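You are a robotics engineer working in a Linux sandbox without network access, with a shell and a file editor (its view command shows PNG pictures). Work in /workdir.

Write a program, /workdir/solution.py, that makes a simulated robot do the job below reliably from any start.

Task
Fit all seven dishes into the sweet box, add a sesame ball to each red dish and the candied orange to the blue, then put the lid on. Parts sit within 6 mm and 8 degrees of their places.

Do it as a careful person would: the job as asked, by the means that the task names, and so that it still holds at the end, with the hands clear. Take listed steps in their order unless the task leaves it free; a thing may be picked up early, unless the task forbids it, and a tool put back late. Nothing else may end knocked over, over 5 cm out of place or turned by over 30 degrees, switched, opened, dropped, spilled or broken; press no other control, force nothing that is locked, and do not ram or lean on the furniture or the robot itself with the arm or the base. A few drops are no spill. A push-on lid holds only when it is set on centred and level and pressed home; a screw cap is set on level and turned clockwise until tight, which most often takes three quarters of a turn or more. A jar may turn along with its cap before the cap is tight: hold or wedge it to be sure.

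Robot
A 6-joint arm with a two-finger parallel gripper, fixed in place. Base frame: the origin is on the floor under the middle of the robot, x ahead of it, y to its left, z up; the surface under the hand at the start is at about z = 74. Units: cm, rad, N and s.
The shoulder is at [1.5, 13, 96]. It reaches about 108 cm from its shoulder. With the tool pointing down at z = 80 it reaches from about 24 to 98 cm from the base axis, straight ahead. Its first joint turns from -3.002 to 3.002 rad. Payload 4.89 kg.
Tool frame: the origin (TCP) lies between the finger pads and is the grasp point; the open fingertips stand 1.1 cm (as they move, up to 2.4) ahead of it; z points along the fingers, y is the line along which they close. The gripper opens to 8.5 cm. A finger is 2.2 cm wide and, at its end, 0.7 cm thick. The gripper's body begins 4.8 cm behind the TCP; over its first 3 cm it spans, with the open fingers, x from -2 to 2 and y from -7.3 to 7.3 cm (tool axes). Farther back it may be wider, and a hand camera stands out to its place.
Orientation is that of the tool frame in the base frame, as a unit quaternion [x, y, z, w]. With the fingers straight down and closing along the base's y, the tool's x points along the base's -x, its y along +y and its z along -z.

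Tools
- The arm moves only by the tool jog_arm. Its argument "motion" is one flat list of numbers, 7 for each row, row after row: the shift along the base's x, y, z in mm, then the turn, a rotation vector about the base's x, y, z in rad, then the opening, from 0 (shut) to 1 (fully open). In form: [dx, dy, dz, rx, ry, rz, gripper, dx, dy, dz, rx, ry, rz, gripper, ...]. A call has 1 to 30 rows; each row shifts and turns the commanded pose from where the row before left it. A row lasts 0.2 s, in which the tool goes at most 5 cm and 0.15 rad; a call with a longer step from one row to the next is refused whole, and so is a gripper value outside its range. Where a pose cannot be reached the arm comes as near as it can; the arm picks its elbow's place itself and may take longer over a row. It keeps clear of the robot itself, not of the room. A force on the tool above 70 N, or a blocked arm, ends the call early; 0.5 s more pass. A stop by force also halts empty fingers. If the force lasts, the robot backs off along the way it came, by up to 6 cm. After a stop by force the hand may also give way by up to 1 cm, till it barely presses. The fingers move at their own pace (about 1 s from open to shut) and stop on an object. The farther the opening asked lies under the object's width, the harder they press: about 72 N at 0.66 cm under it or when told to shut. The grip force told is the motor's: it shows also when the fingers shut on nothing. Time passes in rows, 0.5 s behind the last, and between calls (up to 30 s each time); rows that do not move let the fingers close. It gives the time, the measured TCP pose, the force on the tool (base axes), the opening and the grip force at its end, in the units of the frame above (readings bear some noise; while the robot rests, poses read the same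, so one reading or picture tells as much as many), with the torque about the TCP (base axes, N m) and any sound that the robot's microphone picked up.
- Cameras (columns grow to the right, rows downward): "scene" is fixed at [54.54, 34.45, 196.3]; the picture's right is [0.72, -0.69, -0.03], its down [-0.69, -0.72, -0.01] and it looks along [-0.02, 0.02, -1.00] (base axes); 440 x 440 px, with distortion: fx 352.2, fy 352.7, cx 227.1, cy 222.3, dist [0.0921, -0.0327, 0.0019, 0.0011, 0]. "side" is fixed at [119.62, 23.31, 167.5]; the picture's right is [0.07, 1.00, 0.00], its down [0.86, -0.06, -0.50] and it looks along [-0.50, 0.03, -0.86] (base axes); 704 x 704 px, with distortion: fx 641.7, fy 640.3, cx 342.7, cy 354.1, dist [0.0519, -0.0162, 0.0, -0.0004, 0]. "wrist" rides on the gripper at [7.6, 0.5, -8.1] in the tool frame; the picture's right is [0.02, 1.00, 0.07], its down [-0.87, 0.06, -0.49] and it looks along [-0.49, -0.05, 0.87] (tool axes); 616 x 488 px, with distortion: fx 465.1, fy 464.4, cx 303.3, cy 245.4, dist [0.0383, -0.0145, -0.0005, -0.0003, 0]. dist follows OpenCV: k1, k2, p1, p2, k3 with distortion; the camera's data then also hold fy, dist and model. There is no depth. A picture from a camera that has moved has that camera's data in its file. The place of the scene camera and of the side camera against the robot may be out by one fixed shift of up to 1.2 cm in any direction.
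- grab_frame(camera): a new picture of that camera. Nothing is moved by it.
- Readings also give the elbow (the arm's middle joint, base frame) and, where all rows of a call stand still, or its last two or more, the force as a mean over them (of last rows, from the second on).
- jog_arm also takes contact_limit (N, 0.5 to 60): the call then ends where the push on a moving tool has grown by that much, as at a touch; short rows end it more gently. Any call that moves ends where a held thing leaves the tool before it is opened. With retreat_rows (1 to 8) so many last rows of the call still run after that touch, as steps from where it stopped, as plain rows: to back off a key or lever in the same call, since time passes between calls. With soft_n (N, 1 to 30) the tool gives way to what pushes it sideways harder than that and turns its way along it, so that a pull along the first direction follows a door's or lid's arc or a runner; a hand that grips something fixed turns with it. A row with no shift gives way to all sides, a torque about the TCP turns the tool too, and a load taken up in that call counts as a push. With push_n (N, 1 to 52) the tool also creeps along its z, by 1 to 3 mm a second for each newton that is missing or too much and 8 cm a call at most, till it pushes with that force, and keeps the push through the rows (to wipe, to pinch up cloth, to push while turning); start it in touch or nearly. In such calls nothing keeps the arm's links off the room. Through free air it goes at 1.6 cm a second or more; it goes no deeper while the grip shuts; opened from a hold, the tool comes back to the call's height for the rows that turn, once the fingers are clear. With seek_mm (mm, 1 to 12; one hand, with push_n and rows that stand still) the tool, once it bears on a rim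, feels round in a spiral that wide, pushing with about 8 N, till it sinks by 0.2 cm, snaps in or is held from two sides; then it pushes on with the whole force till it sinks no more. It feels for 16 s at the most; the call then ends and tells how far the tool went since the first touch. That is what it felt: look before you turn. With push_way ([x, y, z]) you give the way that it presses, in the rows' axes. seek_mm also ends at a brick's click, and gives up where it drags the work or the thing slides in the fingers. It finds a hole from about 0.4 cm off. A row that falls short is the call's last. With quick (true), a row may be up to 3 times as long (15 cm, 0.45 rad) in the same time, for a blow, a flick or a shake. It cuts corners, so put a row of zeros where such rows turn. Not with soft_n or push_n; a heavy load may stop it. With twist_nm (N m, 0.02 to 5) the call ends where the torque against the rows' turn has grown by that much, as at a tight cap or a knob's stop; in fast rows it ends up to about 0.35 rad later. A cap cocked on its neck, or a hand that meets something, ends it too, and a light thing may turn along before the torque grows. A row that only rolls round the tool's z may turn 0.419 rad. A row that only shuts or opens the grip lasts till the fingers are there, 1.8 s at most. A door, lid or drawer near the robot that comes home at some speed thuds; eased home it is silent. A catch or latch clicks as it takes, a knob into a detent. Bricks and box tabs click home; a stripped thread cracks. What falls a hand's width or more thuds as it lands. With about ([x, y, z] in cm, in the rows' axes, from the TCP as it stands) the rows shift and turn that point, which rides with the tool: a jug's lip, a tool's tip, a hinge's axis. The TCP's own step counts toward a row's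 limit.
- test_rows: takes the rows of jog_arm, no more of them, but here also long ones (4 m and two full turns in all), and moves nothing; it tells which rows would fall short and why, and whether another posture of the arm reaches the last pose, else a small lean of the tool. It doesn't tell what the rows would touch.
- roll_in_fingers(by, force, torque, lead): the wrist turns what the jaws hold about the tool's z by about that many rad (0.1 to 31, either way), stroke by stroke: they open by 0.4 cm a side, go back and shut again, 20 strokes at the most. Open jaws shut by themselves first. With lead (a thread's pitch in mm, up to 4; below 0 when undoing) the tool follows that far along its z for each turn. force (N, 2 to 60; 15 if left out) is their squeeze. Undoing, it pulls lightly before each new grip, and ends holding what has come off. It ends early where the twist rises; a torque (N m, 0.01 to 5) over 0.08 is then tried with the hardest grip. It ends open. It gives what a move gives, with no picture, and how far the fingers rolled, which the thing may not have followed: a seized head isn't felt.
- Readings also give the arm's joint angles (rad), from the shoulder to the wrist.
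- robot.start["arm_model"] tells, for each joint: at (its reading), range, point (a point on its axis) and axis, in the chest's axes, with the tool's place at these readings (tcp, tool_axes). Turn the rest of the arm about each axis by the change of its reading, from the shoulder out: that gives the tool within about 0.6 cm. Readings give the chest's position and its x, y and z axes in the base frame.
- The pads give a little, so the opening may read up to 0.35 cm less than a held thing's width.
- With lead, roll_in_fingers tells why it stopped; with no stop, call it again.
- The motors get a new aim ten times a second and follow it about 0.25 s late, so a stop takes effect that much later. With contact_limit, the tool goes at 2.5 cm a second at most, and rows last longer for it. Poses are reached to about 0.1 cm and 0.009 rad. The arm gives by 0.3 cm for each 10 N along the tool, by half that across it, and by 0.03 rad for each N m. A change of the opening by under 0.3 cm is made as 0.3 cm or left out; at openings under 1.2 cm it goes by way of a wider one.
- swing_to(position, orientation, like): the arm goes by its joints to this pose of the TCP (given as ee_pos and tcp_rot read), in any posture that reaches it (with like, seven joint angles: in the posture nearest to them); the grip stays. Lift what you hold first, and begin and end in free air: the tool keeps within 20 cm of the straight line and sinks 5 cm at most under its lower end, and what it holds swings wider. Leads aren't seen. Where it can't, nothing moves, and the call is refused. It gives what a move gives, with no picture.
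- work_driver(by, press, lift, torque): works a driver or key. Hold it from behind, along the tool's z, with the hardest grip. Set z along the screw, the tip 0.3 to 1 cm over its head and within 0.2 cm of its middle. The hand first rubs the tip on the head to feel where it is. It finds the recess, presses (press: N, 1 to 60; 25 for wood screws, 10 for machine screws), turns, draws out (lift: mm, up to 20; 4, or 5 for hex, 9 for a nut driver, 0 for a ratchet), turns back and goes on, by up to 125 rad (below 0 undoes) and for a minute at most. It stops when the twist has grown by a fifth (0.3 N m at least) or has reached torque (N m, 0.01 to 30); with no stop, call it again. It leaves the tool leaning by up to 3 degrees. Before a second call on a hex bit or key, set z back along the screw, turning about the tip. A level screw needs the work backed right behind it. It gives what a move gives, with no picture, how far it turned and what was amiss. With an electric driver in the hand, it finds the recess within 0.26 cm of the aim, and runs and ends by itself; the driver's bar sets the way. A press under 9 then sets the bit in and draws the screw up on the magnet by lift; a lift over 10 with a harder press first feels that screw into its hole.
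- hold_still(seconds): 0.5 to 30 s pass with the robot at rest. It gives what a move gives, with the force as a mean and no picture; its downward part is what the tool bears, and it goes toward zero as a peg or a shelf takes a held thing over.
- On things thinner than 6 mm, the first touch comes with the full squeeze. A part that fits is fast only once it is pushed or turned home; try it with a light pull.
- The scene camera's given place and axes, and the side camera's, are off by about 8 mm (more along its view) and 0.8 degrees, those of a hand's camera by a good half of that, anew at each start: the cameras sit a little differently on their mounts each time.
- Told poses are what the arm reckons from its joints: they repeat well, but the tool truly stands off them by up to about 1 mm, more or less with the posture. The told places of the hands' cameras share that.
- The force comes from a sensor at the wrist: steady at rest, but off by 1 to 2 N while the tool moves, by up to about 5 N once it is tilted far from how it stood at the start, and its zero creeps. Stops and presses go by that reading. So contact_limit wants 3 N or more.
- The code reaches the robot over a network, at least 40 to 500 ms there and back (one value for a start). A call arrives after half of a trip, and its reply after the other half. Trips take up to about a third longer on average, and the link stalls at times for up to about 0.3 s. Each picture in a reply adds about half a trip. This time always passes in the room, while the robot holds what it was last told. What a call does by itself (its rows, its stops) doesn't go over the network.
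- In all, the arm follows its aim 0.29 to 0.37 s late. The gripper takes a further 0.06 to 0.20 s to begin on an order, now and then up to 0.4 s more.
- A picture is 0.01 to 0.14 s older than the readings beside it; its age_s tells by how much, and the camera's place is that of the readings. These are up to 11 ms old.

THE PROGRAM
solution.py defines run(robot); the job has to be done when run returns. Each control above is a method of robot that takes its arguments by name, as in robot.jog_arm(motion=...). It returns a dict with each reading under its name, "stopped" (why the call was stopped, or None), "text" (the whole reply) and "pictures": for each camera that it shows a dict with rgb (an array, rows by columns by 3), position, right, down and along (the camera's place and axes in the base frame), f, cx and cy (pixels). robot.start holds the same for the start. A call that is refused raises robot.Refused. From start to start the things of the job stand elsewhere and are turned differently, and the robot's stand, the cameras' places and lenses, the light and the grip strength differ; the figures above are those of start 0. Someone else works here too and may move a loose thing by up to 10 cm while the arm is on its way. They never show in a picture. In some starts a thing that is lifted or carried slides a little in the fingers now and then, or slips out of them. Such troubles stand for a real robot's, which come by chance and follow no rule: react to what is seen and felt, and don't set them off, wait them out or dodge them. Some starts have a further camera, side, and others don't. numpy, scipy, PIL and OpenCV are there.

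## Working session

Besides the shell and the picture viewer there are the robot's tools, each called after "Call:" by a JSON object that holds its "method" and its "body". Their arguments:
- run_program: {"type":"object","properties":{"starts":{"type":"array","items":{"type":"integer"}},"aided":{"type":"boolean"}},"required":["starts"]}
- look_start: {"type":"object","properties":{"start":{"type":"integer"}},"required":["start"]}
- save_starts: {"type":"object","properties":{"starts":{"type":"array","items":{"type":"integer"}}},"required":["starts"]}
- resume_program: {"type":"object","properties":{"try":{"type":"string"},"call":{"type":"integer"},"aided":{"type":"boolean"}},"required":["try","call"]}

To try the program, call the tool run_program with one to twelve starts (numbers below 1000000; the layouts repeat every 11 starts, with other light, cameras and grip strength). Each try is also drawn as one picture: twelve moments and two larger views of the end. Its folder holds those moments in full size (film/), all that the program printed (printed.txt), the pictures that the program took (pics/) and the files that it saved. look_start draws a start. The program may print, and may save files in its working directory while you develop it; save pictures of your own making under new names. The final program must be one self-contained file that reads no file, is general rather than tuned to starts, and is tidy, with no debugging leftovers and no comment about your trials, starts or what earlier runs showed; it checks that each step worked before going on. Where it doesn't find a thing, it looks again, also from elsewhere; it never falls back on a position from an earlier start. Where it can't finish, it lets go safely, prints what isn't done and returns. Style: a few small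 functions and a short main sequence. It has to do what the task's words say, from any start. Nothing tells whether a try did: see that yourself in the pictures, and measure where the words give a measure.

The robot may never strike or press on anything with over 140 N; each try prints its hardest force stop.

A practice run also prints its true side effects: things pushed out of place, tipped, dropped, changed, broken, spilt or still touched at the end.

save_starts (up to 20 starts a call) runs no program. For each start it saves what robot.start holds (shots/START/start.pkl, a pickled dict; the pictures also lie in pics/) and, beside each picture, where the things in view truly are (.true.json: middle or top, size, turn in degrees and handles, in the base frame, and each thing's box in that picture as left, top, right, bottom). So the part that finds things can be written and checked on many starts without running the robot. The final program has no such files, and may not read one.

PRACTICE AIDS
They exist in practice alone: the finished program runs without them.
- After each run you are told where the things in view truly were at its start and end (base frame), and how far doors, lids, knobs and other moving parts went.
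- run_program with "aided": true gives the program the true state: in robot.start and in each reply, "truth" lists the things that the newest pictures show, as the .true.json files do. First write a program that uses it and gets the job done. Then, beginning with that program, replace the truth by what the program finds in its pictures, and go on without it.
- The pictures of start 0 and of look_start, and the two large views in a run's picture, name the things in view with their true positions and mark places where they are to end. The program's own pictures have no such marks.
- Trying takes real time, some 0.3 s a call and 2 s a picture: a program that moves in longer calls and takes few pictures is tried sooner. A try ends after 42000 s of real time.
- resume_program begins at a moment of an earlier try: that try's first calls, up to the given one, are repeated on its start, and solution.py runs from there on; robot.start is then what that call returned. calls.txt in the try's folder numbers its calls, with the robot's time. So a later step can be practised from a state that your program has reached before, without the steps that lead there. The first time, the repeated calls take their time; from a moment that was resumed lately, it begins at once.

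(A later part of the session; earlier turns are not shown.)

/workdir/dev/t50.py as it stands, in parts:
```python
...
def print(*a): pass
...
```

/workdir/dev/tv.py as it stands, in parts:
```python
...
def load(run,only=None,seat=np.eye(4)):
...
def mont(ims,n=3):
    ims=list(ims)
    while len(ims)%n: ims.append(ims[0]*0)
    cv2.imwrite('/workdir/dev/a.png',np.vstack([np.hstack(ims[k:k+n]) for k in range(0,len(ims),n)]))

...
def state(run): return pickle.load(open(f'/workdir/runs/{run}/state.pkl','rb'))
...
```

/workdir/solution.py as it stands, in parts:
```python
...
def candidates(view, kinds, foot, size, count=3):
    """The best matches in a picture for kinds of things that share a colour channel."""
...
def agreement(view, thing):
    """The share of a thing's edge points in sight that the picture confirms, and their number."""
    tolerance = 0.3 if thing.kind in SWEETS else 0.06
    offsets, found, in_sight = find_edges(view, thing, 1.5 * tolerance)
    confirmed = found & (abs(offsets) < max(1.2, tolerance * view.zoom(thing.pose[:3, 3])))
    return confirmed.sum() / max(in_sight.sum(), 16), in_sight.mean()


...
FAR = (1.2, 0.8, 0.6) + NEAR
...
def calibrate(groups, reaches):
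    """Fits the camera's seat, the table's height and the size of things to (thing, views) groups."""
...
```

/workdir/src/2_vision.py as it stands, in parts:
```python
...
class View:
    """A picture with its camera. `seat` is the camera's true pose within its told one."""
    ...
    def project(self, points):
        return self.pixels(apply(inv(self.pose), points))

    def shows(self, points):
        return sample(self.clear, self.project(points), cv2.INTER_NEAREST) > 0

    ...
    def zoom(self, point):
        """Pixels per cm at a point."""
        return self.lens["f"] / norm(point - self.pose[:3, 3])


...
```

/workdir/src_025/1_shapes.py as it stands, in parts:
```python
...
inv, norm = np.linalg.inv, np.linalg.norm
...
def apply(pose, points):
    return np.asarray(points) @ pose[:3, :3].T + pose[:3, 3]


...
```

```bash
cd /workdir && cat src/5_handling.py src/6_main.py; cat build.sh sab.sh; cat dev/sab.py dev/rec.py
```

```text
# ---------------------------------------------------------------- choosing a grasp

@dataclass(frozen=True)
class Hold:
    """How a kind of thing is held."""
    height: float   # of the pinched spot above its foot
    width: float    # between the pads
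    bite: float     # how far the fingertips reach past that spot
    before: float   # room between the pads on the way to it
    after: float    # and on letting go


HOLD = dict.fromkeys(DISHES, Hold(DISH_TOP - 0.3, WALL_IN - WALL_OUT, 1.0, 1.5, 1.0)) | {
    "ball": Hold(BALL_TOP / 2, 2 * SWEET_RADIUS, 0.8, 1.5, 0.7),
    "orange": Hold(1.15, 2 * SWEET_RADIUS - 0.04, 0.4, 1.5, 0.32),
    "lid": Hold(KNOB_TOP - 0.6, KNOB_WIDTH, 1.0, 2.0, 2.0),
}
TILTS = (0, 0.15, -0.15, 0.3, -0.3, 0.45, -0.45, 0.6, -0.6, 0.72, -0.72)


def grasps(thing):
    """(cost, tool pose in the thing's frame), cheapest first: across a dish's wall, a sweet or the lid's knob."""
    hold, size, found = HOLD[thing.kind], thing.size, []
    stations = wall_stations(thing.kind) if thing.kind in DISHES else around((0, 0), 16)[:8]
    for (x, y, *normal), side, tilt in product(stations, (1, -1), TILTS):
        lever = abs(((x, y) - OUTLINE[thing.kind].mean(0)) @ (normal[1], -normal[0]))
        axes = turn(z=np.arctan2(normal[1], normal[0]) + side * QUARTER) @ DOWN @ turn(y=tilt)
        depth = hold.bite * (1 - 0.9 * abs(tilt)) * size - tip_reach(hold.width * size)
        grasp = shift(x * size, y * size, hold.height * size) @ axes @ shift(z=depth)
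        if lever < 3:
            found.append((4 * abs(tilt) + 0.3 * lever, grasp))
    return sorted(found, key=lambda option: option[0])


def hand_points(opening, camera):
    """Points on the fingers and on the housings to both sides of the gripper, in the tool frame."""
    half, tip = opening / 2, tip_reach(opening)
    pad = product(np.linspace(-1.1, 1.1, 5), half + np.linspace(0, 0.72, 3), tip - np.arange(0, 3, 0.5))
    back = ((x, half + 1.13 + 0.12 * up, tip - up) for x in (-0.65, 0, 0.65) for up in np.arange(0.65, 4, 0.5))
    finger, housing = np.array([*pad, *back]), camera + np.array(list(product((-2, 2), repeat=3)))
    return np.vstack([finger, finger * (1, -1, 1), housing, housing * (-1, 1, 1)])


def strain(bench, thing, grasp, room, obstacles):
    """How awkward a grasp is where the thing stands; infinite if out of reach or blocked."""
    tool = thing.pose @ grasp
    if not bench.arm.reaches(tool, shift(z=9) @ tool):
        return np.inf
    points = apply(tool, hand_points(HOLD[thing.kind].width * thing.size + room, bench.bracket[:3, 3]))
    gap = min(points[:, 2].min() - bench.table, *(other.gap(points) for other in [thing] + obstacles))
    return np.inf if gap < -0.05 else 12 * max(0, 0.55 - gap) ** 2 + 0.04 * bench.arm.posture(tool)[5] ** 2


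def best_transfer(bench, thing, goal, obstacles):
    """The easiest (cost, grasp, goal) that suits the thing both where it is and at its goal."""
    hold, best = HOLD[thing.kind], (np.inf, None, None)
    for cost, grasp in grasps(thing):
        if cost < best[0] and (cost := cost + strain(bench, thing, grasp, hold.before, obstacles)) < best[0]:
            options = [(cost + strain(bench, end, grasp, hold.after, obstacles), grasp, end) for end in goal.twins()]
            best = min([best] + options, key=lambda option: option[0])
    return best


def free_spots(bench, thing):
    """The thing as it could be set down on the roomiest parts of the table within easy reach."""
    table = cv2.convexHull(np.float32(bench.ground))
    points = np.mgrid[-90:90:3.0, -90:90:3.0].reshape(2, -1).T
    points = points[abs(norm(points - bench.arm.shoulder[:2], axis=1) - 64) < 19]
    room = np.min([[cv2.pointPolygonTest(table, tuple(point), True) + 5 for point in points],
                   *(other.outside(at_height(points, bench.table)) for other in bench.others(thing))], axis=0)
    for index, yaw in product(np.argsort(-room)[:4], (0, 0.8, -0.8, 1.6, -1.6, 2.4, -2.4, np.pi)):
        spot = thing.at(shift(*points[index], bench.table) @ turn(z=yaw_of(thing.pose) + yaw))
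        if all(other.gap(spot.foot()) > 1.2 for other in bench.others(thing)):
            yield spot


def plan(bench, thing, place):
    """A grasp and a goal: the place itself or, where no upright grasp suits both ends, a spot to grasp it anew.

    A lid that lies askew on the box is also set aside first, so that the contents can be checked.
    """
    def is_direct(cost, grasp, _):
        return cost < np.inf and (thing.kind in ("ball", "lid") or tilt_of(grasp @ DOWN) < 0.2)

    goal, obstacles = bench.goal(place), bench.others(thing)
    best = best_transfer(bench, thing, goal, obstacles)
    if not is_direct(*best) or (place is LID and bench.is_over_box(thing)):
        for spot in free_spots(bench, thing):
            detour = best_transfer(bench, thing, spot, obstacles)
            if detour[0] < best[0] + 0.5 and is_direct(*best_transfer(bench, spot, goal, obstacles)):
                return detour[1:]
    if best[0] == np.inf:
        raise Mishap("there is no way to take hold of it")
    return best[1:]


# ---------------------------------------------------------------- handling

BY_WALL = (0.06, 0.03, 0.15, 0.02, 0.012, 0.005)  # spreads of a held thing's pose, in the tool's axes
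BY_KNOB = (0.06, 0.03, 0.15, 0.02, 0.012, 0.1)
ARM_ERROR = (0.04, 0.04, 0.005, 1e-5, 1e-5, 0.001)


class Load:
    """A thing on its way from where it lies to a goal."""

    def __init__(self, bench, thing, grasp, goal):
        self.bench, self.arm, self.hold = bench, bench.arm, HOLD[thing.kind]
        self.thing, self.grasp, self.goal = thing, grasp, goal.pose
        self.held_width, self.drift = None, np.eye(4)

    @property
    def pose(self):
        return self.arm.tool @ inv(self.grasp)

    def is_held(self):
        if self.held_width is None:
            return False
        if self.thing.kind in SWEETS:
            return any(force > 0.35 for force in self.arm.squeezes(20))
        return self.arm.width > self.held_width / 2

    def check_hold(self):
        if not self.is_held():
            raise Mishap("it is not in the fingers")

    def check(self, worked, trouble):
        self.check_hold()
        if not worked:
            raise Mishap(trouble)

    def pick_up(self):
        arm, thing, width = self.arm, self.thing, self.hold.width * self.thing.size
        arm.opening = width + self.hold.before
        if not arm.travel(shift(z=4) @ thing.pose @ self.grasp, self.bench.skyline + 4):
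            raise Mishap("the hand did not get to it")
        seen = refine([self.bench.picture()], thing, (0.1, 0.1, 0.01, 1e-5, 1e-5, 0.005))
        _d("    hover %.2f" % seen.score, (seen.pose - thing.pose)[:3, 3])  # DEBUG
        if seen.score < 0.7:
            raise Mishap("it is no longer where it was")
        arm.move(shift(z=3) @ seen.pose @ self.grasp)
        if not arm.move(seen.pose @ self.grasp, 0.5, contact_limit=5):
            raise Mishap("the fingers met something on their way down")
        if thing.kind in SWEETS:
            self.pinch_gently(width)
        else:
            arm.grip(0)
        arm.rest()
        self.held_width = arm.width
        _d("    grip", arm.width, arm.reading["gripper_force"], "%.2f" % width)  # DEBUG
        self.check(abs(arm.width - width) < 0.2 + 0.1 * width, "the fingers did not close on it as they should")

    def pinch_gently(self, width):
        """Closes on soft food till it just holds. Steps this fine have to go by way of a wider opening."""
        for opening in np.arange(width + 0.2, width - 0.7, -0.03):
            self.arm.grip(opening + 0.36)
            self.arm.grip(opening)
            _d("      pinch %.2f" % opening, self.arm.width, self.arm.reading["gripper_force"])  # DEBUG
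            if self.arm.squeeze > 0.15 and np.mean(list(self.arm.squeezes(4))) > 0.55:
                return

    def measure_in_hand(self, view):
        """Measures how the thing hangs in the fingers by now; it may have slid down."""
        pinch, spread = self.arm.tool @ shift(z=1.8), BY_WALL if self.thing.kind in DISHES else BY_KNOB
        guesses = [self.thing.at(shift(z=-slide) @ self.pose) for slide in (0, 0.35, 0.7, 1.05)]
        fits = [refine([view], guess, spread, NEAR, pinch) for guess in guesses]
        held = next(fit for fit in fits if fit.score >= max(fit.score for fit in fits) - 0.1)
        _e = inv(pinch) @ held.pose @ inv(self.pose) @ pinch  # DEBUG
        _d("    in hand", fits.index(held), np.array([f.score for f in fits]).round(2), _e[:3, 3], twist(np.eye(4), _e), _err(held))  # DEBUG
        self.check(held.score > 0.7, "it has shifted in the fingers")
        self.grasp = inv(held.pose) @ self.arm.tool

    def look(self):
        """Measures the thing in the fingers against the box or dish that is to take it."""
        view, bench = self.bench.picture(), self.bench
        if self.thing.kind not in SWEETS:
            self.measure_in_hand(view)
        packed = list(bench.packed.values())
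        taker = next((dish for dish in packed if dish.outside(self.goal[:3, 3]) < 0), bench.box)
        view = view.without(thing.corners() for thing in [self.thing.at(self.pose)] + packed * (taker is bench.box))
        seen = refine([view], taker, ARM_ERROR, NEAR[1:], self.goal)
        self.drift = seen.pose @ inv(taker.pose)
        _d("    drift", (self.drift @ self.goal - self.goal)[:3, 3], "%.4f  %.2f/%.2f" % (yaw_of(self.drift), *agreement(view, seen)))  # DEBUG
        self.check(seen.score > 0.35 or agreement(view, seen)[1] < 0.12, "the box is no longer as it was")

    def target(self, lift, aside=(0, 0)):
        """The tool pose that holds the thing so far above and aside of its goal."""
        return shift(*aside, lift) @ self.drift @ self.goal @ self.grasp

    def carry(self):
        lift = self.bench.skyline + 0.7 - self.goal[2, 3]
        self.check(self.arm.travel(self.target(lift), self.target(lift)[2, 3], 2.5), "the arm was stopped on its way")

    def ease_to(self, lift, aside=(0, 0), limit=5):
        """Moves to a height above the goal. False if it touches something first."""
        arrived = self.arm.move(self.target(lift, aside), 0.4, contact_limit=limit)
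        self.check_hold()
        return arrived

    def touch_down(self, aside=(0, 0), limit=4):
        """Lowers the thing until it bears. False if it stops as high as the box's rim."""
        if self.ease_to(0.25, aside, limit):
            self.arm.move(self.target(-0.5, aside), 0.08, contact_limit=limit)
        _d("    down %.2f" % (self.pose - self.goal)[2, 3], self.arm.reading["ft_force"])  # DEBUG
        return (self.pose - self.goal)[2, 3] < 0.65 * (BOX_RIM - BOX_FLOOR) * self.thing.size

    def fit_dish(self):
        """Sinks the dish a little aside of its neighbours, closes up to them above the box's rim and sets it down."""
        size, foot = self.thing.size, self.thing.at(self.goal).foot()
        neighbours, rim = self.bench.packed.values(), (BOX_RIM - BOX_FLOOR) * size
        aside = max([(0, 0), *(0.6 * directions(16))],
                    key=lambda way: min((other.outside(foot + (*way, 0)).min() for other in neighbours), default=0))
        self.arm.move(self.target(BALL_TOP * size + 1.5, aside))
        self.check(self.ease_to(rim + 0.9, aside), "something is in its way")
        for _ in range(3):
            self.ease_to(rim + 0.85, limit=8)
            self.look()
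            self.ease_to(rim + 0.6, limit=8)
            if self.touch_down():
                return
        raise Mishap("it does not go down into its place")

    def lay_sweet(self):
        self.arm.move(self.target(DISH_TOP * self.thing.size + 0.5))
        self.look()
        self.ease_to(DISH_TOP * self.thing.size, limit=3)
        self.check(self.ease_to(0.15, limit=3) or (self.pose - self.goal)[2, 3] < 0.5, "something is in its way")

    def seat_lid(self):
        """Lowers the lid over the box and presses it home, feeling round if it comes down on the rim."""
        self.arm.move(self.target(LID_TOP * self.thing.size))
        self.look()
        for aside in [(0, 0), *(0.3 * directions(8))]:
            self.ease_to(2 * self.thing.size, aside)
            if self.touch_down(aside, limit=10):
                return
            self.ease_to(2 * self.thing.size, aside, limit=30)
        raise Mishap("it does not go down over the box")

    def set_down(self):
        self.carry()
        self.look()
        if self.bench.box.outside(self.goal[:3, 3]) > 0:
            self.check(self.stand(), "something is in its way")
        elif self.thing.kind in DISHES:
            self.fit_dish()
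        elif self.thing.kind in SWEETS:
            self.lay_sweet()
        else:
            self.seat_lid()

    def stand(self):
        return self.ease_to(0.1, limit=3) if self.thing.kind in SWEETS else self.touch_down()

    def put_back(self):
        """Returns a thing that is still held to the table."""
        if self.is_held() and norm((self.pose - self.thing.pose)[:3, 3]) > 1:
            from_table = abs(self.thing.pose[2, 3] - self.bench.table) < 0.2
            self.goal = (self.thing if from_table else next(free_spots(self.bench, self.thing), self.thing)).pose
            self.drift = np.eye(4)
            with suppress(Mishap):
                self.carry()
                self.stand()

    def let_go(self):
        """Opens just enough, draws the hand straight up and notes where the thing was left."""
        if self.held_width is not None:
            self.thing.pose = self.pose if self.is_held() else levelled(self.pose, self.bench.table)
            self.arm.grip((self.arm.opening or self.held_width) + self.hold.after)
        self.arm.move(shift(z=2.5) @ self.arm.aim, 0.6)
        self.arm.move(shift(z=max(0, self.bench.skyline + 4 - self.arm.aim[2, 3])) @ self.arm.aim)
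        self.arm.opening = FULL_OPENING


# ---------------------------------------------------------------- the job

ATTEMPTS = 8


def bring(bench, place):
    """Moves one fitting part to its place, or to a better spot on its way there."""
    thing = bench.find(place.kind)
    load = Load(bench, thing, *plan(bench, thing, place))
    _d(place.name, "at", thing.pose[:3, 3], "tilt %.2f" % tilt_of(load.grasp @ DOWN), "to", load.goal[:3, 3])  # DEBUG
    try:
        load.pick_up()
        load.set_down()
    except Exception:
        load.put_back()
        raise
    finally:
        load.let_go()
    if bench.is_over_box(thing):
        bench.loose.remove(thing)
        bench.packed[place] = thing


def pack(bench):
    """Fills the places in their order, looking at the box after each move."""
    attempts = Counter()
    while bench.missing():
        place = bench.missing()[0]
        attempts[place] += 1
        if attempts[place] > ATTEMPTS:
            raise Stuck(f"the {place.name} cannot be put in its place")
        try:
            bring(bench, place)
        except (Mishap, bench.robot.Refused) as trouble:
            print(f"{place.name}: {trouble}")
        _before = set(bench.packed)  # DEBUG
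        bench.inspect()
        if _before - set(bench.packed): print("UNPACKED", [p.name for p in _before - set(bench.packed)])  # DEBUG
        if place in bench.packed: _e = inv(bench.goal(place).pose) @ bench.packed[place].pose; _d("    placed", _e[:3, 3], "%.3f" % yaw_of(_e))  # DEBUG


def run(robot):
    bench = Bench(robot)
    try:
        bench.take_stock()
        _d("table %.2f size %.3f" % (bench.table, bench.size), len(bench.loose))  # DEBUG
        pack(bench)
        print("The box is packed and closed.")
    except (Stuck, robot.Refused) as trouble:
        print(f"Stopped, as {trouble}. Not done: {', '.join(place.name for place in bench.missing())}.")
#!/bin/bash
cd /workdir/src
if [ "$1" = final ]; then cat *.py | grep -v '# DEBUG' > ../solution.py; else cat *.py ../dev/rec.py > ../solution.py; fi
python3 -m py_compile ../solution.py && wc -l ../solution.py
#!/bin/bash
# usage: sab.sh KINDS PROB MAX RANGE
cd /workdir; ./build.sh; sed -e "s/KINDS/$1/; s/PROB/$2/; s/MAXN/$3/; s/RANGE/$4/" dev/sab.py >> solution.py; python3 -c "import solution"

# practice only: opens the fingers part way along a carry
_SAB = {"kinds": KINDS, "p": PROB, "max": MAXN, "range": RANGE}
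_carry = Load.carry
def _carry2(self):
    if "rng" not in _SAB: _SAB["rng"] = np.random.default_rng(int(_REC.start["pictures"]["wrist"]["rgb"][::50, ::50].sum())); _SAB["done"] = []
    g = _SAB["rng"]; k = self.thing.kind
    if k in _SAB["kinds"] and k not in _SAB["done"] and len(_SAB["done"]) < _SAB["max"] and g.random() < _SAB["p"]:
        _SAB["done"].append(k); real = _REC._r; f = g.uniform(*_SAB["range"]); w = (self.held_width + 1.0) / 8.5
        class Cut:
            def jog_arm(s, motion):
                rows = np.reshape(motion, (-1, 7)).copy(); n = int(round(8 + f * (len(rows) - 8))); o = rows[0, 6]; rows = rows[:n]; rows[-1:, 6] = w
                _REC._r = real
                real.jog_arm(motion=rows.ravel().tolist()); real.hold_still(seconds=0.5)
                r = dict(real.jog_arm(motion=[0] * 6 + [o])); r["stopped"] = "cut"
                print("DROP", k, "%.2f" % f, r["ee_pos"], "outside box %.1f" % _B.box.outside(np.array(r["ee_pos"])))
                return r
        _REC._r = Cut()
    return _carry(self)
Load.carry = _carry2


import pickle as _pickle, traceback as _tb, time as _time
class _Rec:
    def __init__(s, robot):
        s._r = robot; s.start = robot.start; s.Refused = robot.Refused; s.log = [("start", {}, robot.start)]
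    def __getattr__(s, name):
        def call(**kw):
            r = getattr(s._r, name)(**kw)
            s.log.append((name, kw, {k: v for k, v in r.items() if k != "pictures"}))
            extra = [l for l in r["text"].split("\n") if l.startswith(("stopped", "out of", "sound", "heard")) or "thud" in l]
            if extra: (_d if "changed by as much" in extra[0] and len(extra) == 1 else print)("  ", [e[:70] for e in extra if "changed by as much" not in e] or "touch", r.get("ee_pos"), r.get("gripper_width"))
            return r
        return call
_run = run
import builtins as _bi
def _d(*a): _bi.print("#%d" % (len(_REC.log) - 1), *a, file=open("debug.txt", "a"))
def print(*a): _d(*a); _bi.print("#%d" % (len(_REC.log) - 1), *a)
def _err(t):
    T = [x for x in _REC.log[-1][2].get("truth") or [] if t.kind in x["name"]]
    if not T: return ""
    c = t.middle
    if len(OUTLINE[t.kind]) == 3: c = apply(t.pose, (0, T[0]["size"][1] / 2 + (WALL_OUT + OUTLINE[t.kind][0, 1]) * t.size, TOP[t.kind] / 2 * t.size))
    x = min(T, key=lambda x: norm(c - x["centre"]))
    return "ERR %s tilt %.0f/%s" % ((c - x["centre"]).round(2), np.degrees(tilt_of(t.pose)), x.get("tilt"))
_init = Bench.__init__
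def _keep(self, robot):
    global _B
    _B = self; _init(self, robot)
Bench.__init__ = _keep
def run(robot):
    global _REC
    _REC = _Rec(robot); np.set_printoptions(suppress=True, precision=3, linewidth=200)
    try: _run(_REC)
    except Exception: print(_tb.format_exc())
    _pickle.dump(_REC.log, open("log.pkl", "wb"))
    _pickle.dump(dict(seat=_B.seat, box=_B.box.pose, size=_B.size), open("state.pkl", "wb"))
```

View /workdir/runs/026_start4400/film.png

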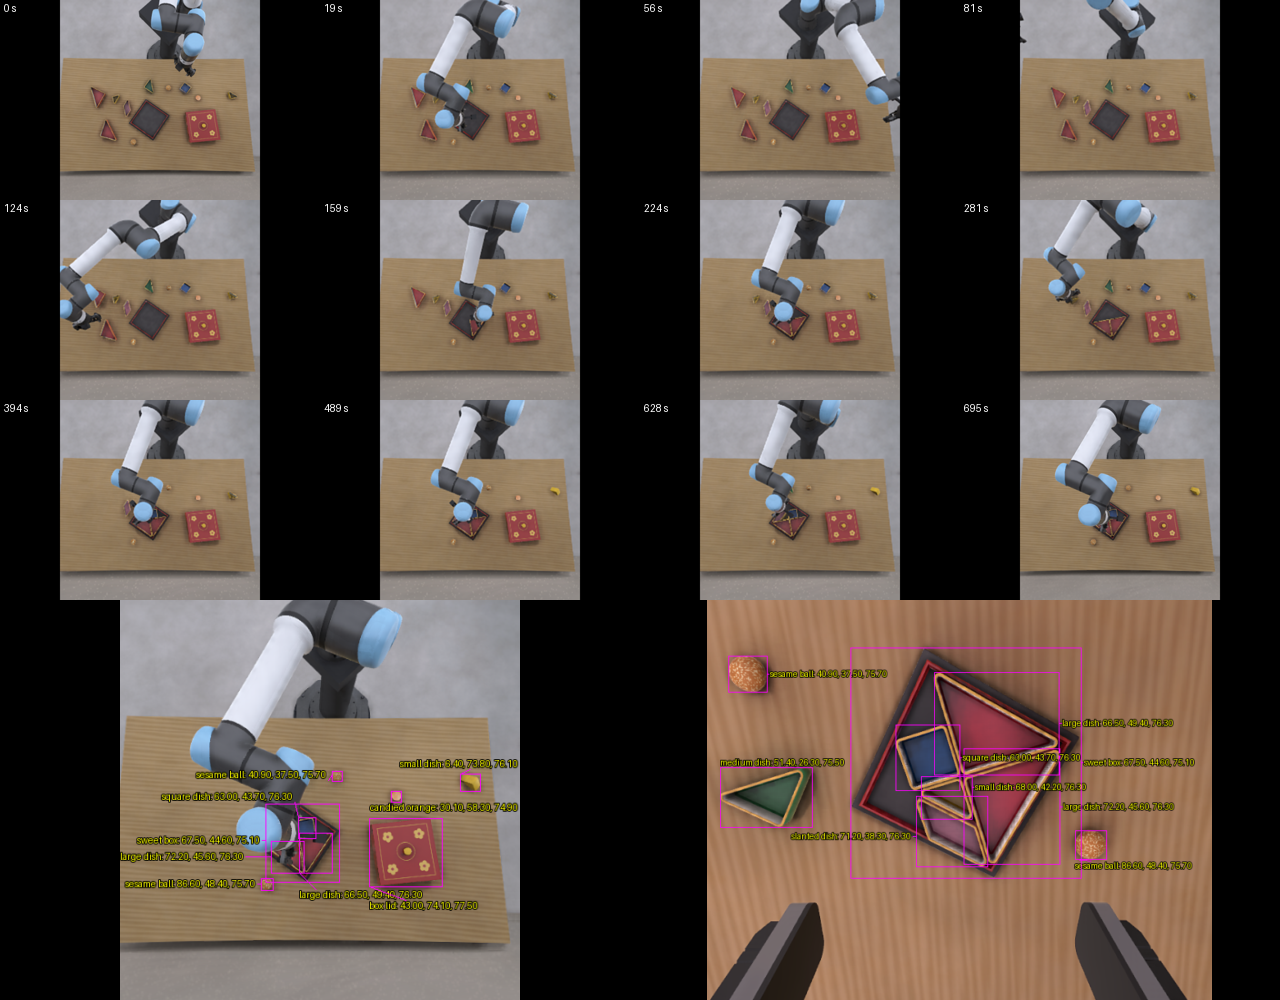

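```bash
cd /workdir && ls runs/026_start4400/pics | grep png | tail -30; tail -70 runs/026_start4400/calls.txt | cut -c1-260; cat dev/tv.py
```

```text
370_wrist.png
373_wrist.png
376_wrist.png
379_wrist.png
382_wrist.png
386_wrist.png
389_wrist.png
392_wrist.png
395_wrist.png
398_wrist.png
401_wrist.png
405_wrist.png
408_wrist.png
411_wrist.png
414_wrist.png
417_wrist.png
420_wrist.png
423_wrist.png
428_wrist.png
431_wrist.png
434_wrist.png
437_wrist.png
440_wrist.png
443_wrist.png
447_wrist.png
450_wrist.png
453_wrist.png
457_wrist.png
460_wrist.png
463_wrist.png
346 577.2 s hold_still
347 577.2 s grab_frame
348 580.2 s jog_arm
349 581.3 s hold_still
350 581.4 s grab_frame
351 584.4 s jog_arm
352 585.5 s hold_still
353 585.6 s grab_frame
354 588.8 s jog_arm
355 589.9 s hold_still
356 589.9 s grab_frame
357 593.1 s jog_arm
358 594.2 s hold_still
359 594.3 s grab_frame
360 597.4 s jog_arm
361 598.4 s hold_still
362 598.5 s grab_frame
363 601.6 s jog_arm
364 602.7 s hold_still
365 602.8 s grab_frame
366 606.9 s jog_arm
367 607.9 s hold_still
368 608.0 s grab_frame
369 611.5 s jog_arm
370 612.6 s hold_still
371 612.6 s grab_frame
372 615.8 s jog_arm
373 616.9 s hold_still
374 617.0 s grab_frame
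375 619.9 s jog_arm
376 621.0 s hold_still
377 621.1 s grab_frame
378 628.1 s jog_arm
379 629.8 s jog_arm
380 630.9 s hold_still
381 631.0 s grab_frame
382 635.6 s jog_arm
383 636.7 s hold_still
384 636.7 s grab_frame
385 641.6 s jog_arm
386 642.6 s hold_still
387 642.7 s grab_frame
388 645.4 s jog_arm
389 646.4 s hold_still
390 646.5 s grab_frame
391 651.1 s jog_arm
392 652.2 s hold_still
393 652.3 s grab_frame
394 657.1 s jog_arm
395 658.2 s hold_still
396 658.3 s grab_frame
397 660.9 s jog_arm
398 662.0 s hold_still
399 662.1 s grab_frame
400 666.6 s jog_arm
401 667.7 s hold_still
402 667.8 s grab_frame
403 672.6 s jog_arm
404 673.6 s hold_still
405 673.7 s grab_frame
406 680.7 s jog_arm
407 682.5 s jog_arm
408 683.6 s hold_still
409 683.6 s grab_frame
410 688.2 s jog_arm
411 689.3 s hold_still
412 689.4 s grab_frame
413 694.2 s jog_arm
414 695.3 s hold_still
415 695.4 s grab_frame
import pickle,json,time,glob,sys
for f in sorted(glob.glob('/workdir/src/*.py')): exec(compile(open(f).read(),f,'exec'))
np.set_printoptions(suppress=True,precision=3,linewidth=200)
KN={'large dish':'large','medium dish':'medium','small dish':'small','square dish':'square','slanted dish':'slanted','sesame ball':'ball','candied orange':'orange','box lid':'lid','sweet box':'box'}
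def truth(i):
    T={}
    for j in range(i%11,40,11):
        for f in glob.glob(f'/workdir/shots/{j}/pics/*.true.json'):
            for x in json.load(open(f))['things']: T[(x['name'],round(x['centre'][0]),round(x['centre'][1]))]=x
    T=list(T.values()); s=[x['size'][0] for x in T if x['name']=='box lid'][0]/21.13; z=T[0]['foot_top_z'][0]; out=[]
    for x in T:
        k=KN[x['name']]; P=shift(*x['centre'][:2],z)@turn(z=np.radians(x['yaw']))
        if len(OUTLINE[k])==3: P=P@shift(y=-x['size'][1]/2-WALL_OUT*s-OUTLINE[k][0,1]*s)
        if not any(o.kind==k and apart(o.pose,P)<1 for o in out): out.append(Thing(k,P,s))
    return out,z,s
def load(run,only=None,seat=np.eye(4)):
    log=pickle.load(open(f'/workdir/runs/{run}/log.pkl','rb')); views=[]; last=None
    files=iter(sorted(glob.glob(f'/workdir/runs/{run}/pics/*_wrist.png'),key=lambda f:int(f.split('/')[-1].split('_')[0]))[1:])
    for i,(name,kw,r) in enumerate(log):
        if 'ee_pos' in r: last=r
        if name=='grab_frame' and kw['camera']=='wrist':
            f=next(files)[:-4]
            if only is not None and i not in only: continue
            p=json.load(open(f+'.json')); p['rgb']=cv2.imread(f+'.png')[:,:,::-1]
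            v=View(p,seat); v.tool=frame(Rotation.from_quat(last['tcp_rot']).as_matrix(),last['ee_pos']); v.n=i; v.truth=r.get('truth'); v.reading=last
            v=v.without(apply(v.tool,finger_blocks(last['gripper_width'])))
            views.append(v)
    return log,views
def draw(v,things,scale=1):
    im=v.rgb[:,:,::-1].astype(np.uint8).copy(); im[v.clear==0]//=2
    for t in things:
        px,_=outline_in(v,t); o,f,s=find_edges(v,t,.1)
        for p,ff,oo in zip(px,f,o): cv2.circle(im,tuple(np.rint(p*4).clip(-1e5,1e5).astype(int).tolist()),3,(0,255,0) if ff and abs(oo)<1.5 else (255,0,255),-1,cv2.LINE_AA,2)
        cv2.putText(im,'%s %.2f'%(t.kind,t.score),tuple(px.mean(0).clip(-1e4,1e4).astype(int).tolist()),0,.5,(255,255,255),1)
    cv2.putText(im,str(getattr(v,'n','')),(5,25),0,.9,(255,255,255),2)
    return cv2.resize(im,None,fx=scale,fy=scale,interpolation=cv2.INTER_AREA)
def mont(ims,n=3):
    ims=list(ims)
    while len(ims)%n: ims.append(ims[0]*0)
    cv2.imwrite('/workdir/dev/a.png',np.vstack([np.hstack(ims[k:k+n]) for k in range(0,len(ims),n)]))

class Done(BaseException): pass
class Replay:
    """Feeds a logged run back to the program (valid while the program makes the same calls)."""
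    class Refused(Exception): pass
    def __init__(s,run,stop=10**9):
        s.full=pickle.load(open(f'/workdir/runs/{run}/log.pkl','rb')); s.start=s.full[0][2]; s.log=s.full[:1]; s.stop=stop
        s.files={c:iter(sorted(glob.glob(f'/workdir/runs/{run}/pics/*_{c}.png'),key=lambda f:int(f.split('/')[-1].split('_')[0]))[1:]) for c in ('wrist','scene')}
    def __getattr__(s,name):
        def call(**kw):
            if len(s.log)>=min(s.stop,len(s.full)): raise Done
            n,k,r=s.full[len(s.log)]
            if n!=name: print('diverged at',len(s.log),n,name); raise Done
            s.log.append((n,k,r))
            if n=='grab_frame':
                f=next(s.files[k['camera']])[:-4]; p=json.load(open(f+'.json')); p['rgb']=cv2.imread(f+'.png')[:,:,::-1]; r=dict(r,pictures={k['camera']:p})
            return r
        return call
def stock(run):
    global _REC
    _REC=Replay(run); b=Bench(_REC); b.take_stock(); return b
def state(run): return pickle.load(open(f'/workdir/runs/{run}/state.pkl','rb'))
def crop(v,t,R=7,N=260):
    c=v.project(t.middle); r=R*v.zoom(t.middle); k=N/2/r
    M=np.array([[k,0,N/2-k*c[0]],[0,k,N/2-k*c[1]]]); im=cv2.warpAffine(v.rgb[:,:,::-1].astype(np.uint8),M,(N,N),flags=cv2.INTER_CUBIC)
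    px,ac=outline_in(v,t); o,f,s=find_edges(v,t,.3 if t.kind in SWEETS else .1)
    for p,ff,oo,a in zip(px,f,o,ac):
        q=p*k+M[:,2]; cv2.circle(im,tuple(np.rint(q*4).clip(-1e5,1e5).astype(int).tolist()),3,(0,255,0) if ff and abs(oo)<1.2 else (255,0,0) if ff else (255,0,255),-1,cv2.LINE_AA,2)
    cv2.putText(im,str(getattr(v,'n','')),(3,14),0,.5,(255,255,255),1)
    return im

def _d(*a): print(*a)
def _err(t): return ''
```

```bash
cd /workdir && cat > dev/t60.py <<'E'
exec(open('/workdir/dev/tv.py').read())
P=np.array([6.4,73.8,76.1]); ims=[]
for f in sorted(glob.glob('/workdir/runs/026_start4400/pics/*_wrist.png')):
    p=json.load(open(f[:-4]+'.json')); p['rgb']=cv2.imread(f)[:,:,::-1]; v=View(p); v.n=f[-13:-10]
    if v.shows(P[None])[0] and apply(inv(v.pose),P)[2]>0:
        c=v.project(P); r=9*v.zoom(P); N=300; k=N/2/r
        M=np.array([[k,0,N/2-k*c[0]],[0,k,N/2-k*c[1]]]); im=cv2.warpAffine(v.rgb[:,:,::-1].astype(np.uint8),M,(N,N),flags=cv2.INTER_CUBIC)
        cv2.putText(im,v.n,(3,14),0,.5,(255,255,255),1); ims.append(im)
print(len(ims)); mont(ims,4)
E
python3 dev/t60.py
```

```text
12
```

View /workdir/dev/a.png

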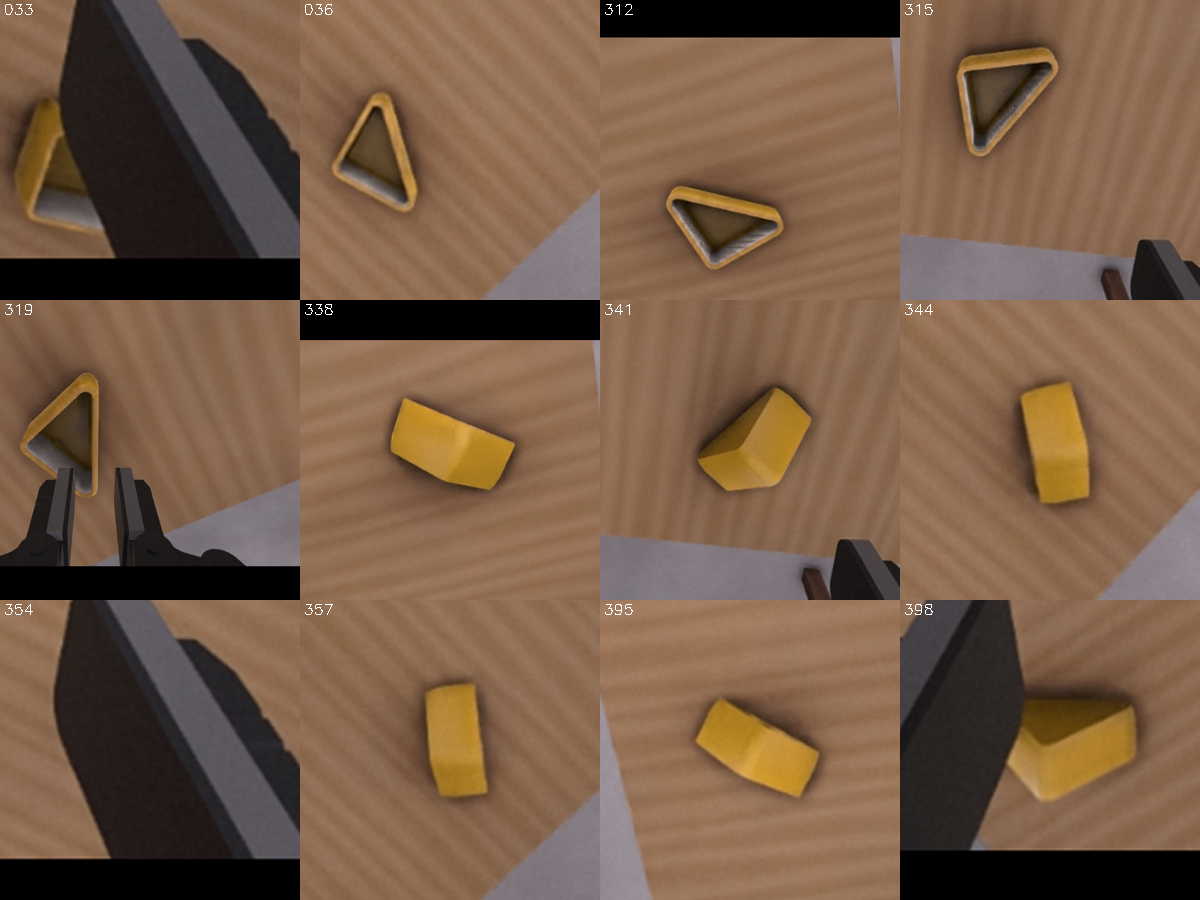

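```bash
cd /workdir && for r in runs/02[0-4]_*; do echo "== $r"; grep -E "DROP|Stopped|packed and" $r/printed.txt | cut -c1-170; done 2>/dev/null | head -170; echo; grep -c "not in the fingers" runs/01[89]_*/printed.txt runs/02[56]_*/printed.txt | awk -F: '{s+=$2} END {print s, NR}'; cat runs/01[89]_*/printed.txt runs/02[56]_*/printed.txt | grep "not in the fingers" | sed 's/^#[0-9]* //' | sort | uniq -c
```

```text
== runs/020_start227
#585 Stopped, as the medium dish cannot be put in its place. Not done: medium dish, first sesame ball, second sesame ball, candied orange, lid.
== runs/021_start100
#84 DROP large 0.93 [52.65, 33.13, 87.38] outside box -9.6
#231 DROP square 0.41 [60.2, 17.32, 87.36] outside box 7.5
#615 The box is packed and closed.
== runs/021_start101
#84 DROP large 0.60 [72.67, 45.85, 87.52] outside box -0.5
#184 DROP small 0.86 [53.03, 58.39, 87.43] outside box -1.3
#438 Stopped, as no small part is to be seen. Not done: outer small dish, medium dish, first sesame ball, second sesame ball, candied orange, lid.
== runs/021_start103
#84 DROP large 0.63 [41.1, 56.64, 86.83] outside box -5.3
#213 DROP small 0.74 [45.77, 66.7, 86.77] outside box 2.4
#1221 Stopped, as the outer small dish cannot be put in its place. Not done: outer small dish, medium dish, first sesame ball, second sesame ball, candied orange, lid.
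== runs/021_start104
#216 DROP square 0.76 [44.59, 45.49, 87.18] outside box -3.2
#614 The box is packed and closed.
== runs/021_start107
#84 DROP large 0.78 [72.92, 41.72, 87.94] outside box -2.2
#228 DROP small 0.57 [68.82, 19.65, 87.82] outside box 0.6
#481 Stopped, as no small part is to be seen. Not done: outer small dish, medium dish, first sesame ball, second sesame ball, candied orange, lid.
== runs/021_start227
#227 Stopped, as the first red dish cannot be put in its place. Not done: first red dish, second red dish, inner small dish, blue dish, slanted dish, outer small dish, me
== runs/022_start100
#377 DROP ball 0.71 [42.94, 48.24, 86.45] outside box 5.8
#603 DROP orange 0.08 [29.76, 60.07, 86.27] outside box 23.0
#746 DROP lid 0.17 [50.4, 60.25, 91.01] outside box 11.3
#876 Stopped, as the lid cannot be put in its place. Not done: lid.
== runs/022_start101
#351 DROP ball 0.26 [39.15, 58.07, 86.43] outside box 11.9
#575 DROP orange 0.61 [43.27, 55.06, 86.37] outside box 7.4
#730 DROP lid 0.22 [56.32, 73.24, 91.6] outside box 13.8
#790 The box is packed and closed.
== runs/022_start103
#353 DROP ball 0.31 [17.48, 55.28, 85.82] outside box 2.9
#557 DROP orange 0.45 [8.85, 75.86, 85.64] outside box 17.4
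#704 DROP lid 0.07 [11.91, 88.5, 91.0] outside box 18.4
#805 The box is packed and closed.
== runs/022_start104
#357 DROP ball 0.77 [40.14, 50.45, 86.16] outside box -9.9
#562 Stopped, as no small part is to be seen. Not done: inner small dish, first sesame ball, second sesame ball, candied orange, lid.
== runs/022_start107
#350 DROP ball 0.51 [46.93, 53.58, 86.78] outside box 15.9
#606 DROP orange 0.23 [36.52, 48.11, 86.65] outside box 17.6
#740 DROP lid 0.17 [66.7, 60.85, 91.98] outside box 10.1
#783 The box is packed and closed.
== runs/023_start100
#313 DROP medium 0.88 [44.66, 18.67, 87.34] outside box 2.5
#390 DROP ball 0.41 [32.81, 61.03, 86.48] outside box 22.0
#655 DROP lid 0.48 [52.18, 49.3, 91.0] outside box 1.2
#913 Stopped, as no large part is to be seen. Not done: first red dish, second red dish, inner small dish, blue dish, slanted dish, outer small dish, medium dish, first s
== runs/023_start101
#291 DROP medium 0.55 [71.26, 27.94, 87.38] outside box 5.4
#372 DROP ball 0.81 [52.7, 49.75, 86.28] outside box -2.7
#550 Stopped, as the first sesame ball cannot be put in its place. Not done: first sesame ball, second sesame ball, candied orange, lid.
== runs/023_start103
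#312 DROP medium 0.58 [41.0, 55.07, 86.88] outside box -4.9
#390 DROP ball 0.69 [22.69, 56.53, 85.73] outside box -1.7
#613 DROP lid 0.40 [9.19, 82.87, 90.87] outside box 19.2
#656 The box is packed and closed.
== runs/023_start104
#307 DROP medium 0.93 [39.85, 40.26, 87.21] outside box -1.9
#386 DROP ball 0.42 [45.71, 40.75, 86.19] outside box 1.2
#676 DROP lid 0.91 [39.19, 51.17, 90.86] outside box -11.0
#869 Stopped, as no large part is to be seen. Not done: first red dish, second red dish, inner small dish, blue dish, slanted dish, outer small dish, medium dish, first s
== runs/023_start107
#308 DROP medium 0.73 [64.17, 17.84, 87.84] outside box -0.6
#396 DROP ball 0.52 [45.01, 54.84, 86.72] outside box 18.0
#649 DROP lid 0.48 [68.0, 49.73, 91.94] outside box 0.3
#874 Stopped, as no large part is to be seen. Not done: first red dish, second red dish, inner small dish, blue dish, slanted dish, outer small dish, medium dish, first s
== runs/024_start100
#243 DROP slanted 0.65 [59.02, 15.84, 87.44] outside box 8.1
#497 DROP orange 0.34 [37.67, 51.44, 86.38] outside box 11.4
#634 DROP lid 0.38 [51.9, 51.46, 91.04] outside box 3.2
#705 The box is packed and closed.
== runs/024_start104
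#222 DROP slanted 0.69 [51.67, 42.12, 87.25] outside box 3.7
#355 Stopped, as no slanted part is to be seen. Not done: slanted dish, outer small dish, medium dish, first sesame ball, second sesame ball, candied orange, lid.
== runs/024_start107
#222 DROP slanted 0.55 [76.86, 22.79, 87.84] outside box 2.8
#483 DROP orange 0.41 [42.57, 45.71, 86.69] outside box 12.0
#609 DROP lid 0.39 [67.88, 51.94, 91.95] outside box 2.3
#680 The box is packed and closed.
== runs/024_start109
#294 DROP slanted 0.34 [74.73, 39.52, 88.13] outside box 9.1
#554 DROP orange 0.55 [43.66, 50.1, 86.86] outside box -2.7
#691 DROP lid 0.51 [51.24, 64.91, 92.22] outside box 0.9
#762 The box is packed and closed.
== runs/024_start227
#279 DROP slanted 0.65 [65.3, -8.41, 85.75] outside box 8.0
#573 DROP orange 0.59 [63.13, 23.0, 86.05] outside box 0.9
#710 DROP lid 0.38 [80.75, 32.19, 91.17] outside box 3.2
#805 The box is packed and closed.

24 41
      4 blue dish: it is not in the fingers
      6 first red dish: it is not in the fingers
      2 inner small dish: it is not in the fingers
      2 lid: it is not in the fingers
      5 medium dish: it is not in the fingers
      2 outer small dish: it is not in the fingers
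      1 second red dish: it is not in the fingers
      2 slanted dish: it is not in the fingers
```

```bash
cd /workdir && python3 - <<'E'
import cv2,numpy as np
ims=[cv2.imread(f'runs/{r}/film.png')[600:] for r in ('021_start101','021_start103','024_start104')]
cv2.imwrite('dev/a.png',np.vstack(ims))
E
```

```text
(no output)
```

View /workdir/dev/a.png

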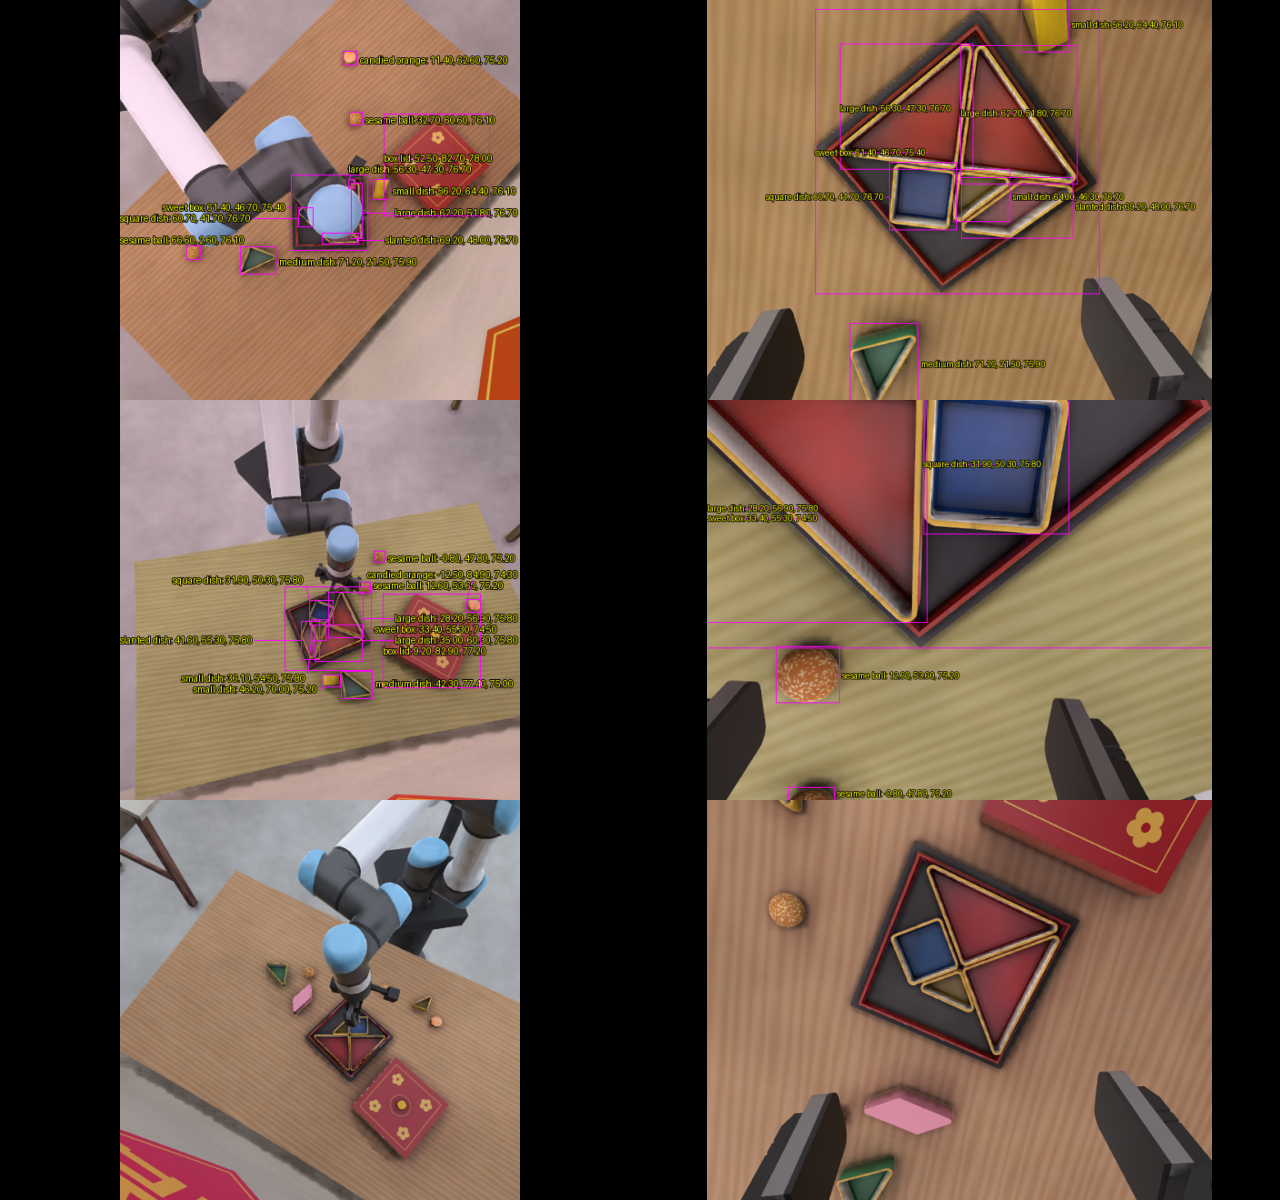

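```bash
cd /workdir && cp -r src src_026 && cp solution.py dev/solution_026.py && sed -n 278,305p runs/026_start4400/calls.txt | cut -c1-200; grep -n -A6 "DROP small" runs/021_start101/debug.txt runs/021_start103/debug.txt runs/021_start107/debug.txt | cut -c1-200
cat > dev/t61.py <<'E'
exec(open('/workdir/dev/tv.py').read())
fs=sorted(glob.glob('/workdir/runs/026_start4400/pics/*_wrist.png'))
def V(f):
    p=json.load(open(f[:-4]+'.json')); p['rgb']=cv2.imread(f)[:,:,::-1]; v=View(p); v.clear[340:]=0; return v
vs=[V(f) for f in fs[2:8]]
g=max((candidates(vs[0],['box'],74.0,s,1)[0] for s in 1.05*np.arange(.86,1.17,.02)),key=lambda g:g.score)
s=calibrate([(g,vs)],(2,)+FAR); print([agreement(*p) for p in s], s[0][1])
pickle.dump(dict(seat=s[0][0].seat,box=s[0][1].pose,size=s[0][1].size),open('/workdir/runs/026_start4400/state.pkl','wb'))
E
python3 dev/t61.py
```

```text
278 465.1 s jog_arm
279 467.3 s jog_arm
280 468.8 s jog_arm
281 469.9 s hold_still
282 471.8 s jog_arm
283 472.9 s hold_still
284 474.4 s jog_arm
285 476.1 s jog_arm
286 477.0 s jog_arm
287 483.0 s jog_arm
288 484.0 s hold_still
289 484.1 s grab_frame
290 488.7 s jog_arm
291 489.8 s hold_still
292 489.9 s grab_frame
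293 494.9 s jog_arm
294 495.9 s hold_still
295 496.0 s grab_frame
296 500.6 s jog_arm
297 501.6 s hold_still
298 501.7 s grab_frame
299 506.3 s jog_arm
300 507.4 s hold_still
301 507.5 s grab_frame
302 507.8 s grab_frame
303 514.6 s jog_arm
304 515.6 s hold_still
305 515.7 s grab_frame
runs/021_start101/debug.txt:33:#184 DROP small 0.86 [53.03, 58.39, 87.43] outside box -1.3
runs/021_start101/debug.txt-34-#189 inner small dish: it is not in the fingers
runs/021_start101/debug.txt-35-#195     box [61.419 46.676] [1.    0.125 1.    0.25 ]
runs/021_start101/debug.txt-36-#216 inner small dish at [25.    49.682 74.278] tilt 0.00 to [64.317 46.267 75.053]
runs/021_start101/debug.txt-37-#220     hover 1.00 [ 0.024 -0.01   0.001]
runs/021_start101/debug.txt-38-#224     grip 0.36 21.9 0.33
runs/021_start101/debug.txt-39-#228     in hand 0 [0.96 1.   0.93 0.89] [ 0.02  -0.039 -0.007] [-0.023  0.003  0.001] ERR [ 0.01  0.07 -0.01] tilt 2/2
--
runs/021_start103/debug.txt:38:#213 DROP small 0.74 [45.77, 66.7, 86.77] outside box 2.4
runs/021_start103/debug.txt-39-#218 inner small dish: it is not in the fingers
runs/021_start103/debug.txt-40-#224     box [33.329 55.28 ] [1.    0.23  1.    0.218]
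runs/021_start103/debug.txt-41-#246 inner small dish at [29.278 31.589 73.27 ] tilt 0.00 to [36.225 54.356 74.075]
runs/021_start103/debug.txt-42-#249     hover 1.00 [-0.001  0.014  0.002]
runs/021_start103/debug.txt-43-#253     grip 0.4 83.9 0.34
runs/021_start103/debug.txt-44-#256     in hand 0 [1.   1.   0.81 0.71] [ 0.008 -0.015 -0.02 ] [ 0.004  0.003 -0.003] ERR [0.01 0.03 0.03] tilt 0/1
--
runs/021_start107/debug.txt:41:#228 DROP small 0.57 [68.82, 19.65, 87.82] outside box 0.6
runs/021_start107/debug.txt-42-#233 inner small dish: it is not in the fingers
runs/021_start107/debug.txt-43-#239     box [66.718 33.605] [1.    0.238 1.    0.25 ]
runs/021_start107/debug.txt-44-#261 inner small dish at [37.459 35.446 74.519] tilt 0.00 to [68.471 31.206 75.306]
runs/021_start107/debug.txt-45-#264     hover 1.00 [0.034 0.03  0.002]
runs/021_start107/debug.txt-46-#268     grip 0.34 85.5 0.33
runs/021_start107/debug.txt-47-#271     in hand 0 [0.96 0.89 0.93 0.7 ] [-0.039 -0.031 -0.159] [-0.013  0.006 -0.001] 
[(np.float64(0.9838709677419355), np.float64(1.0)), (np.float64(0.9873949579831933), np.float64(0.9596774193548387)), (np.float64(1.0), np.float64(0.8951612903225806)), (np.float64(0.9959677419354839), np.float64(1.0)), (np.float64(1.0), np.float64(1.0)), (np.float64(0.991701244813278), np.float64(0.9717741935483871))] Thing(kind='box', pose=array([[ 0.978, -0.211,  0.   , 67.502],
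       [ 0.211,  0.978,  0.   , 44.63 ],
       [ 0.   ,  0.   ,  1.   , 74.113],
       [ 0.   ,  0.   ,  0.   ,  1.   ]]), size=np.float64(1.0046644701194407), score=0.0)
```

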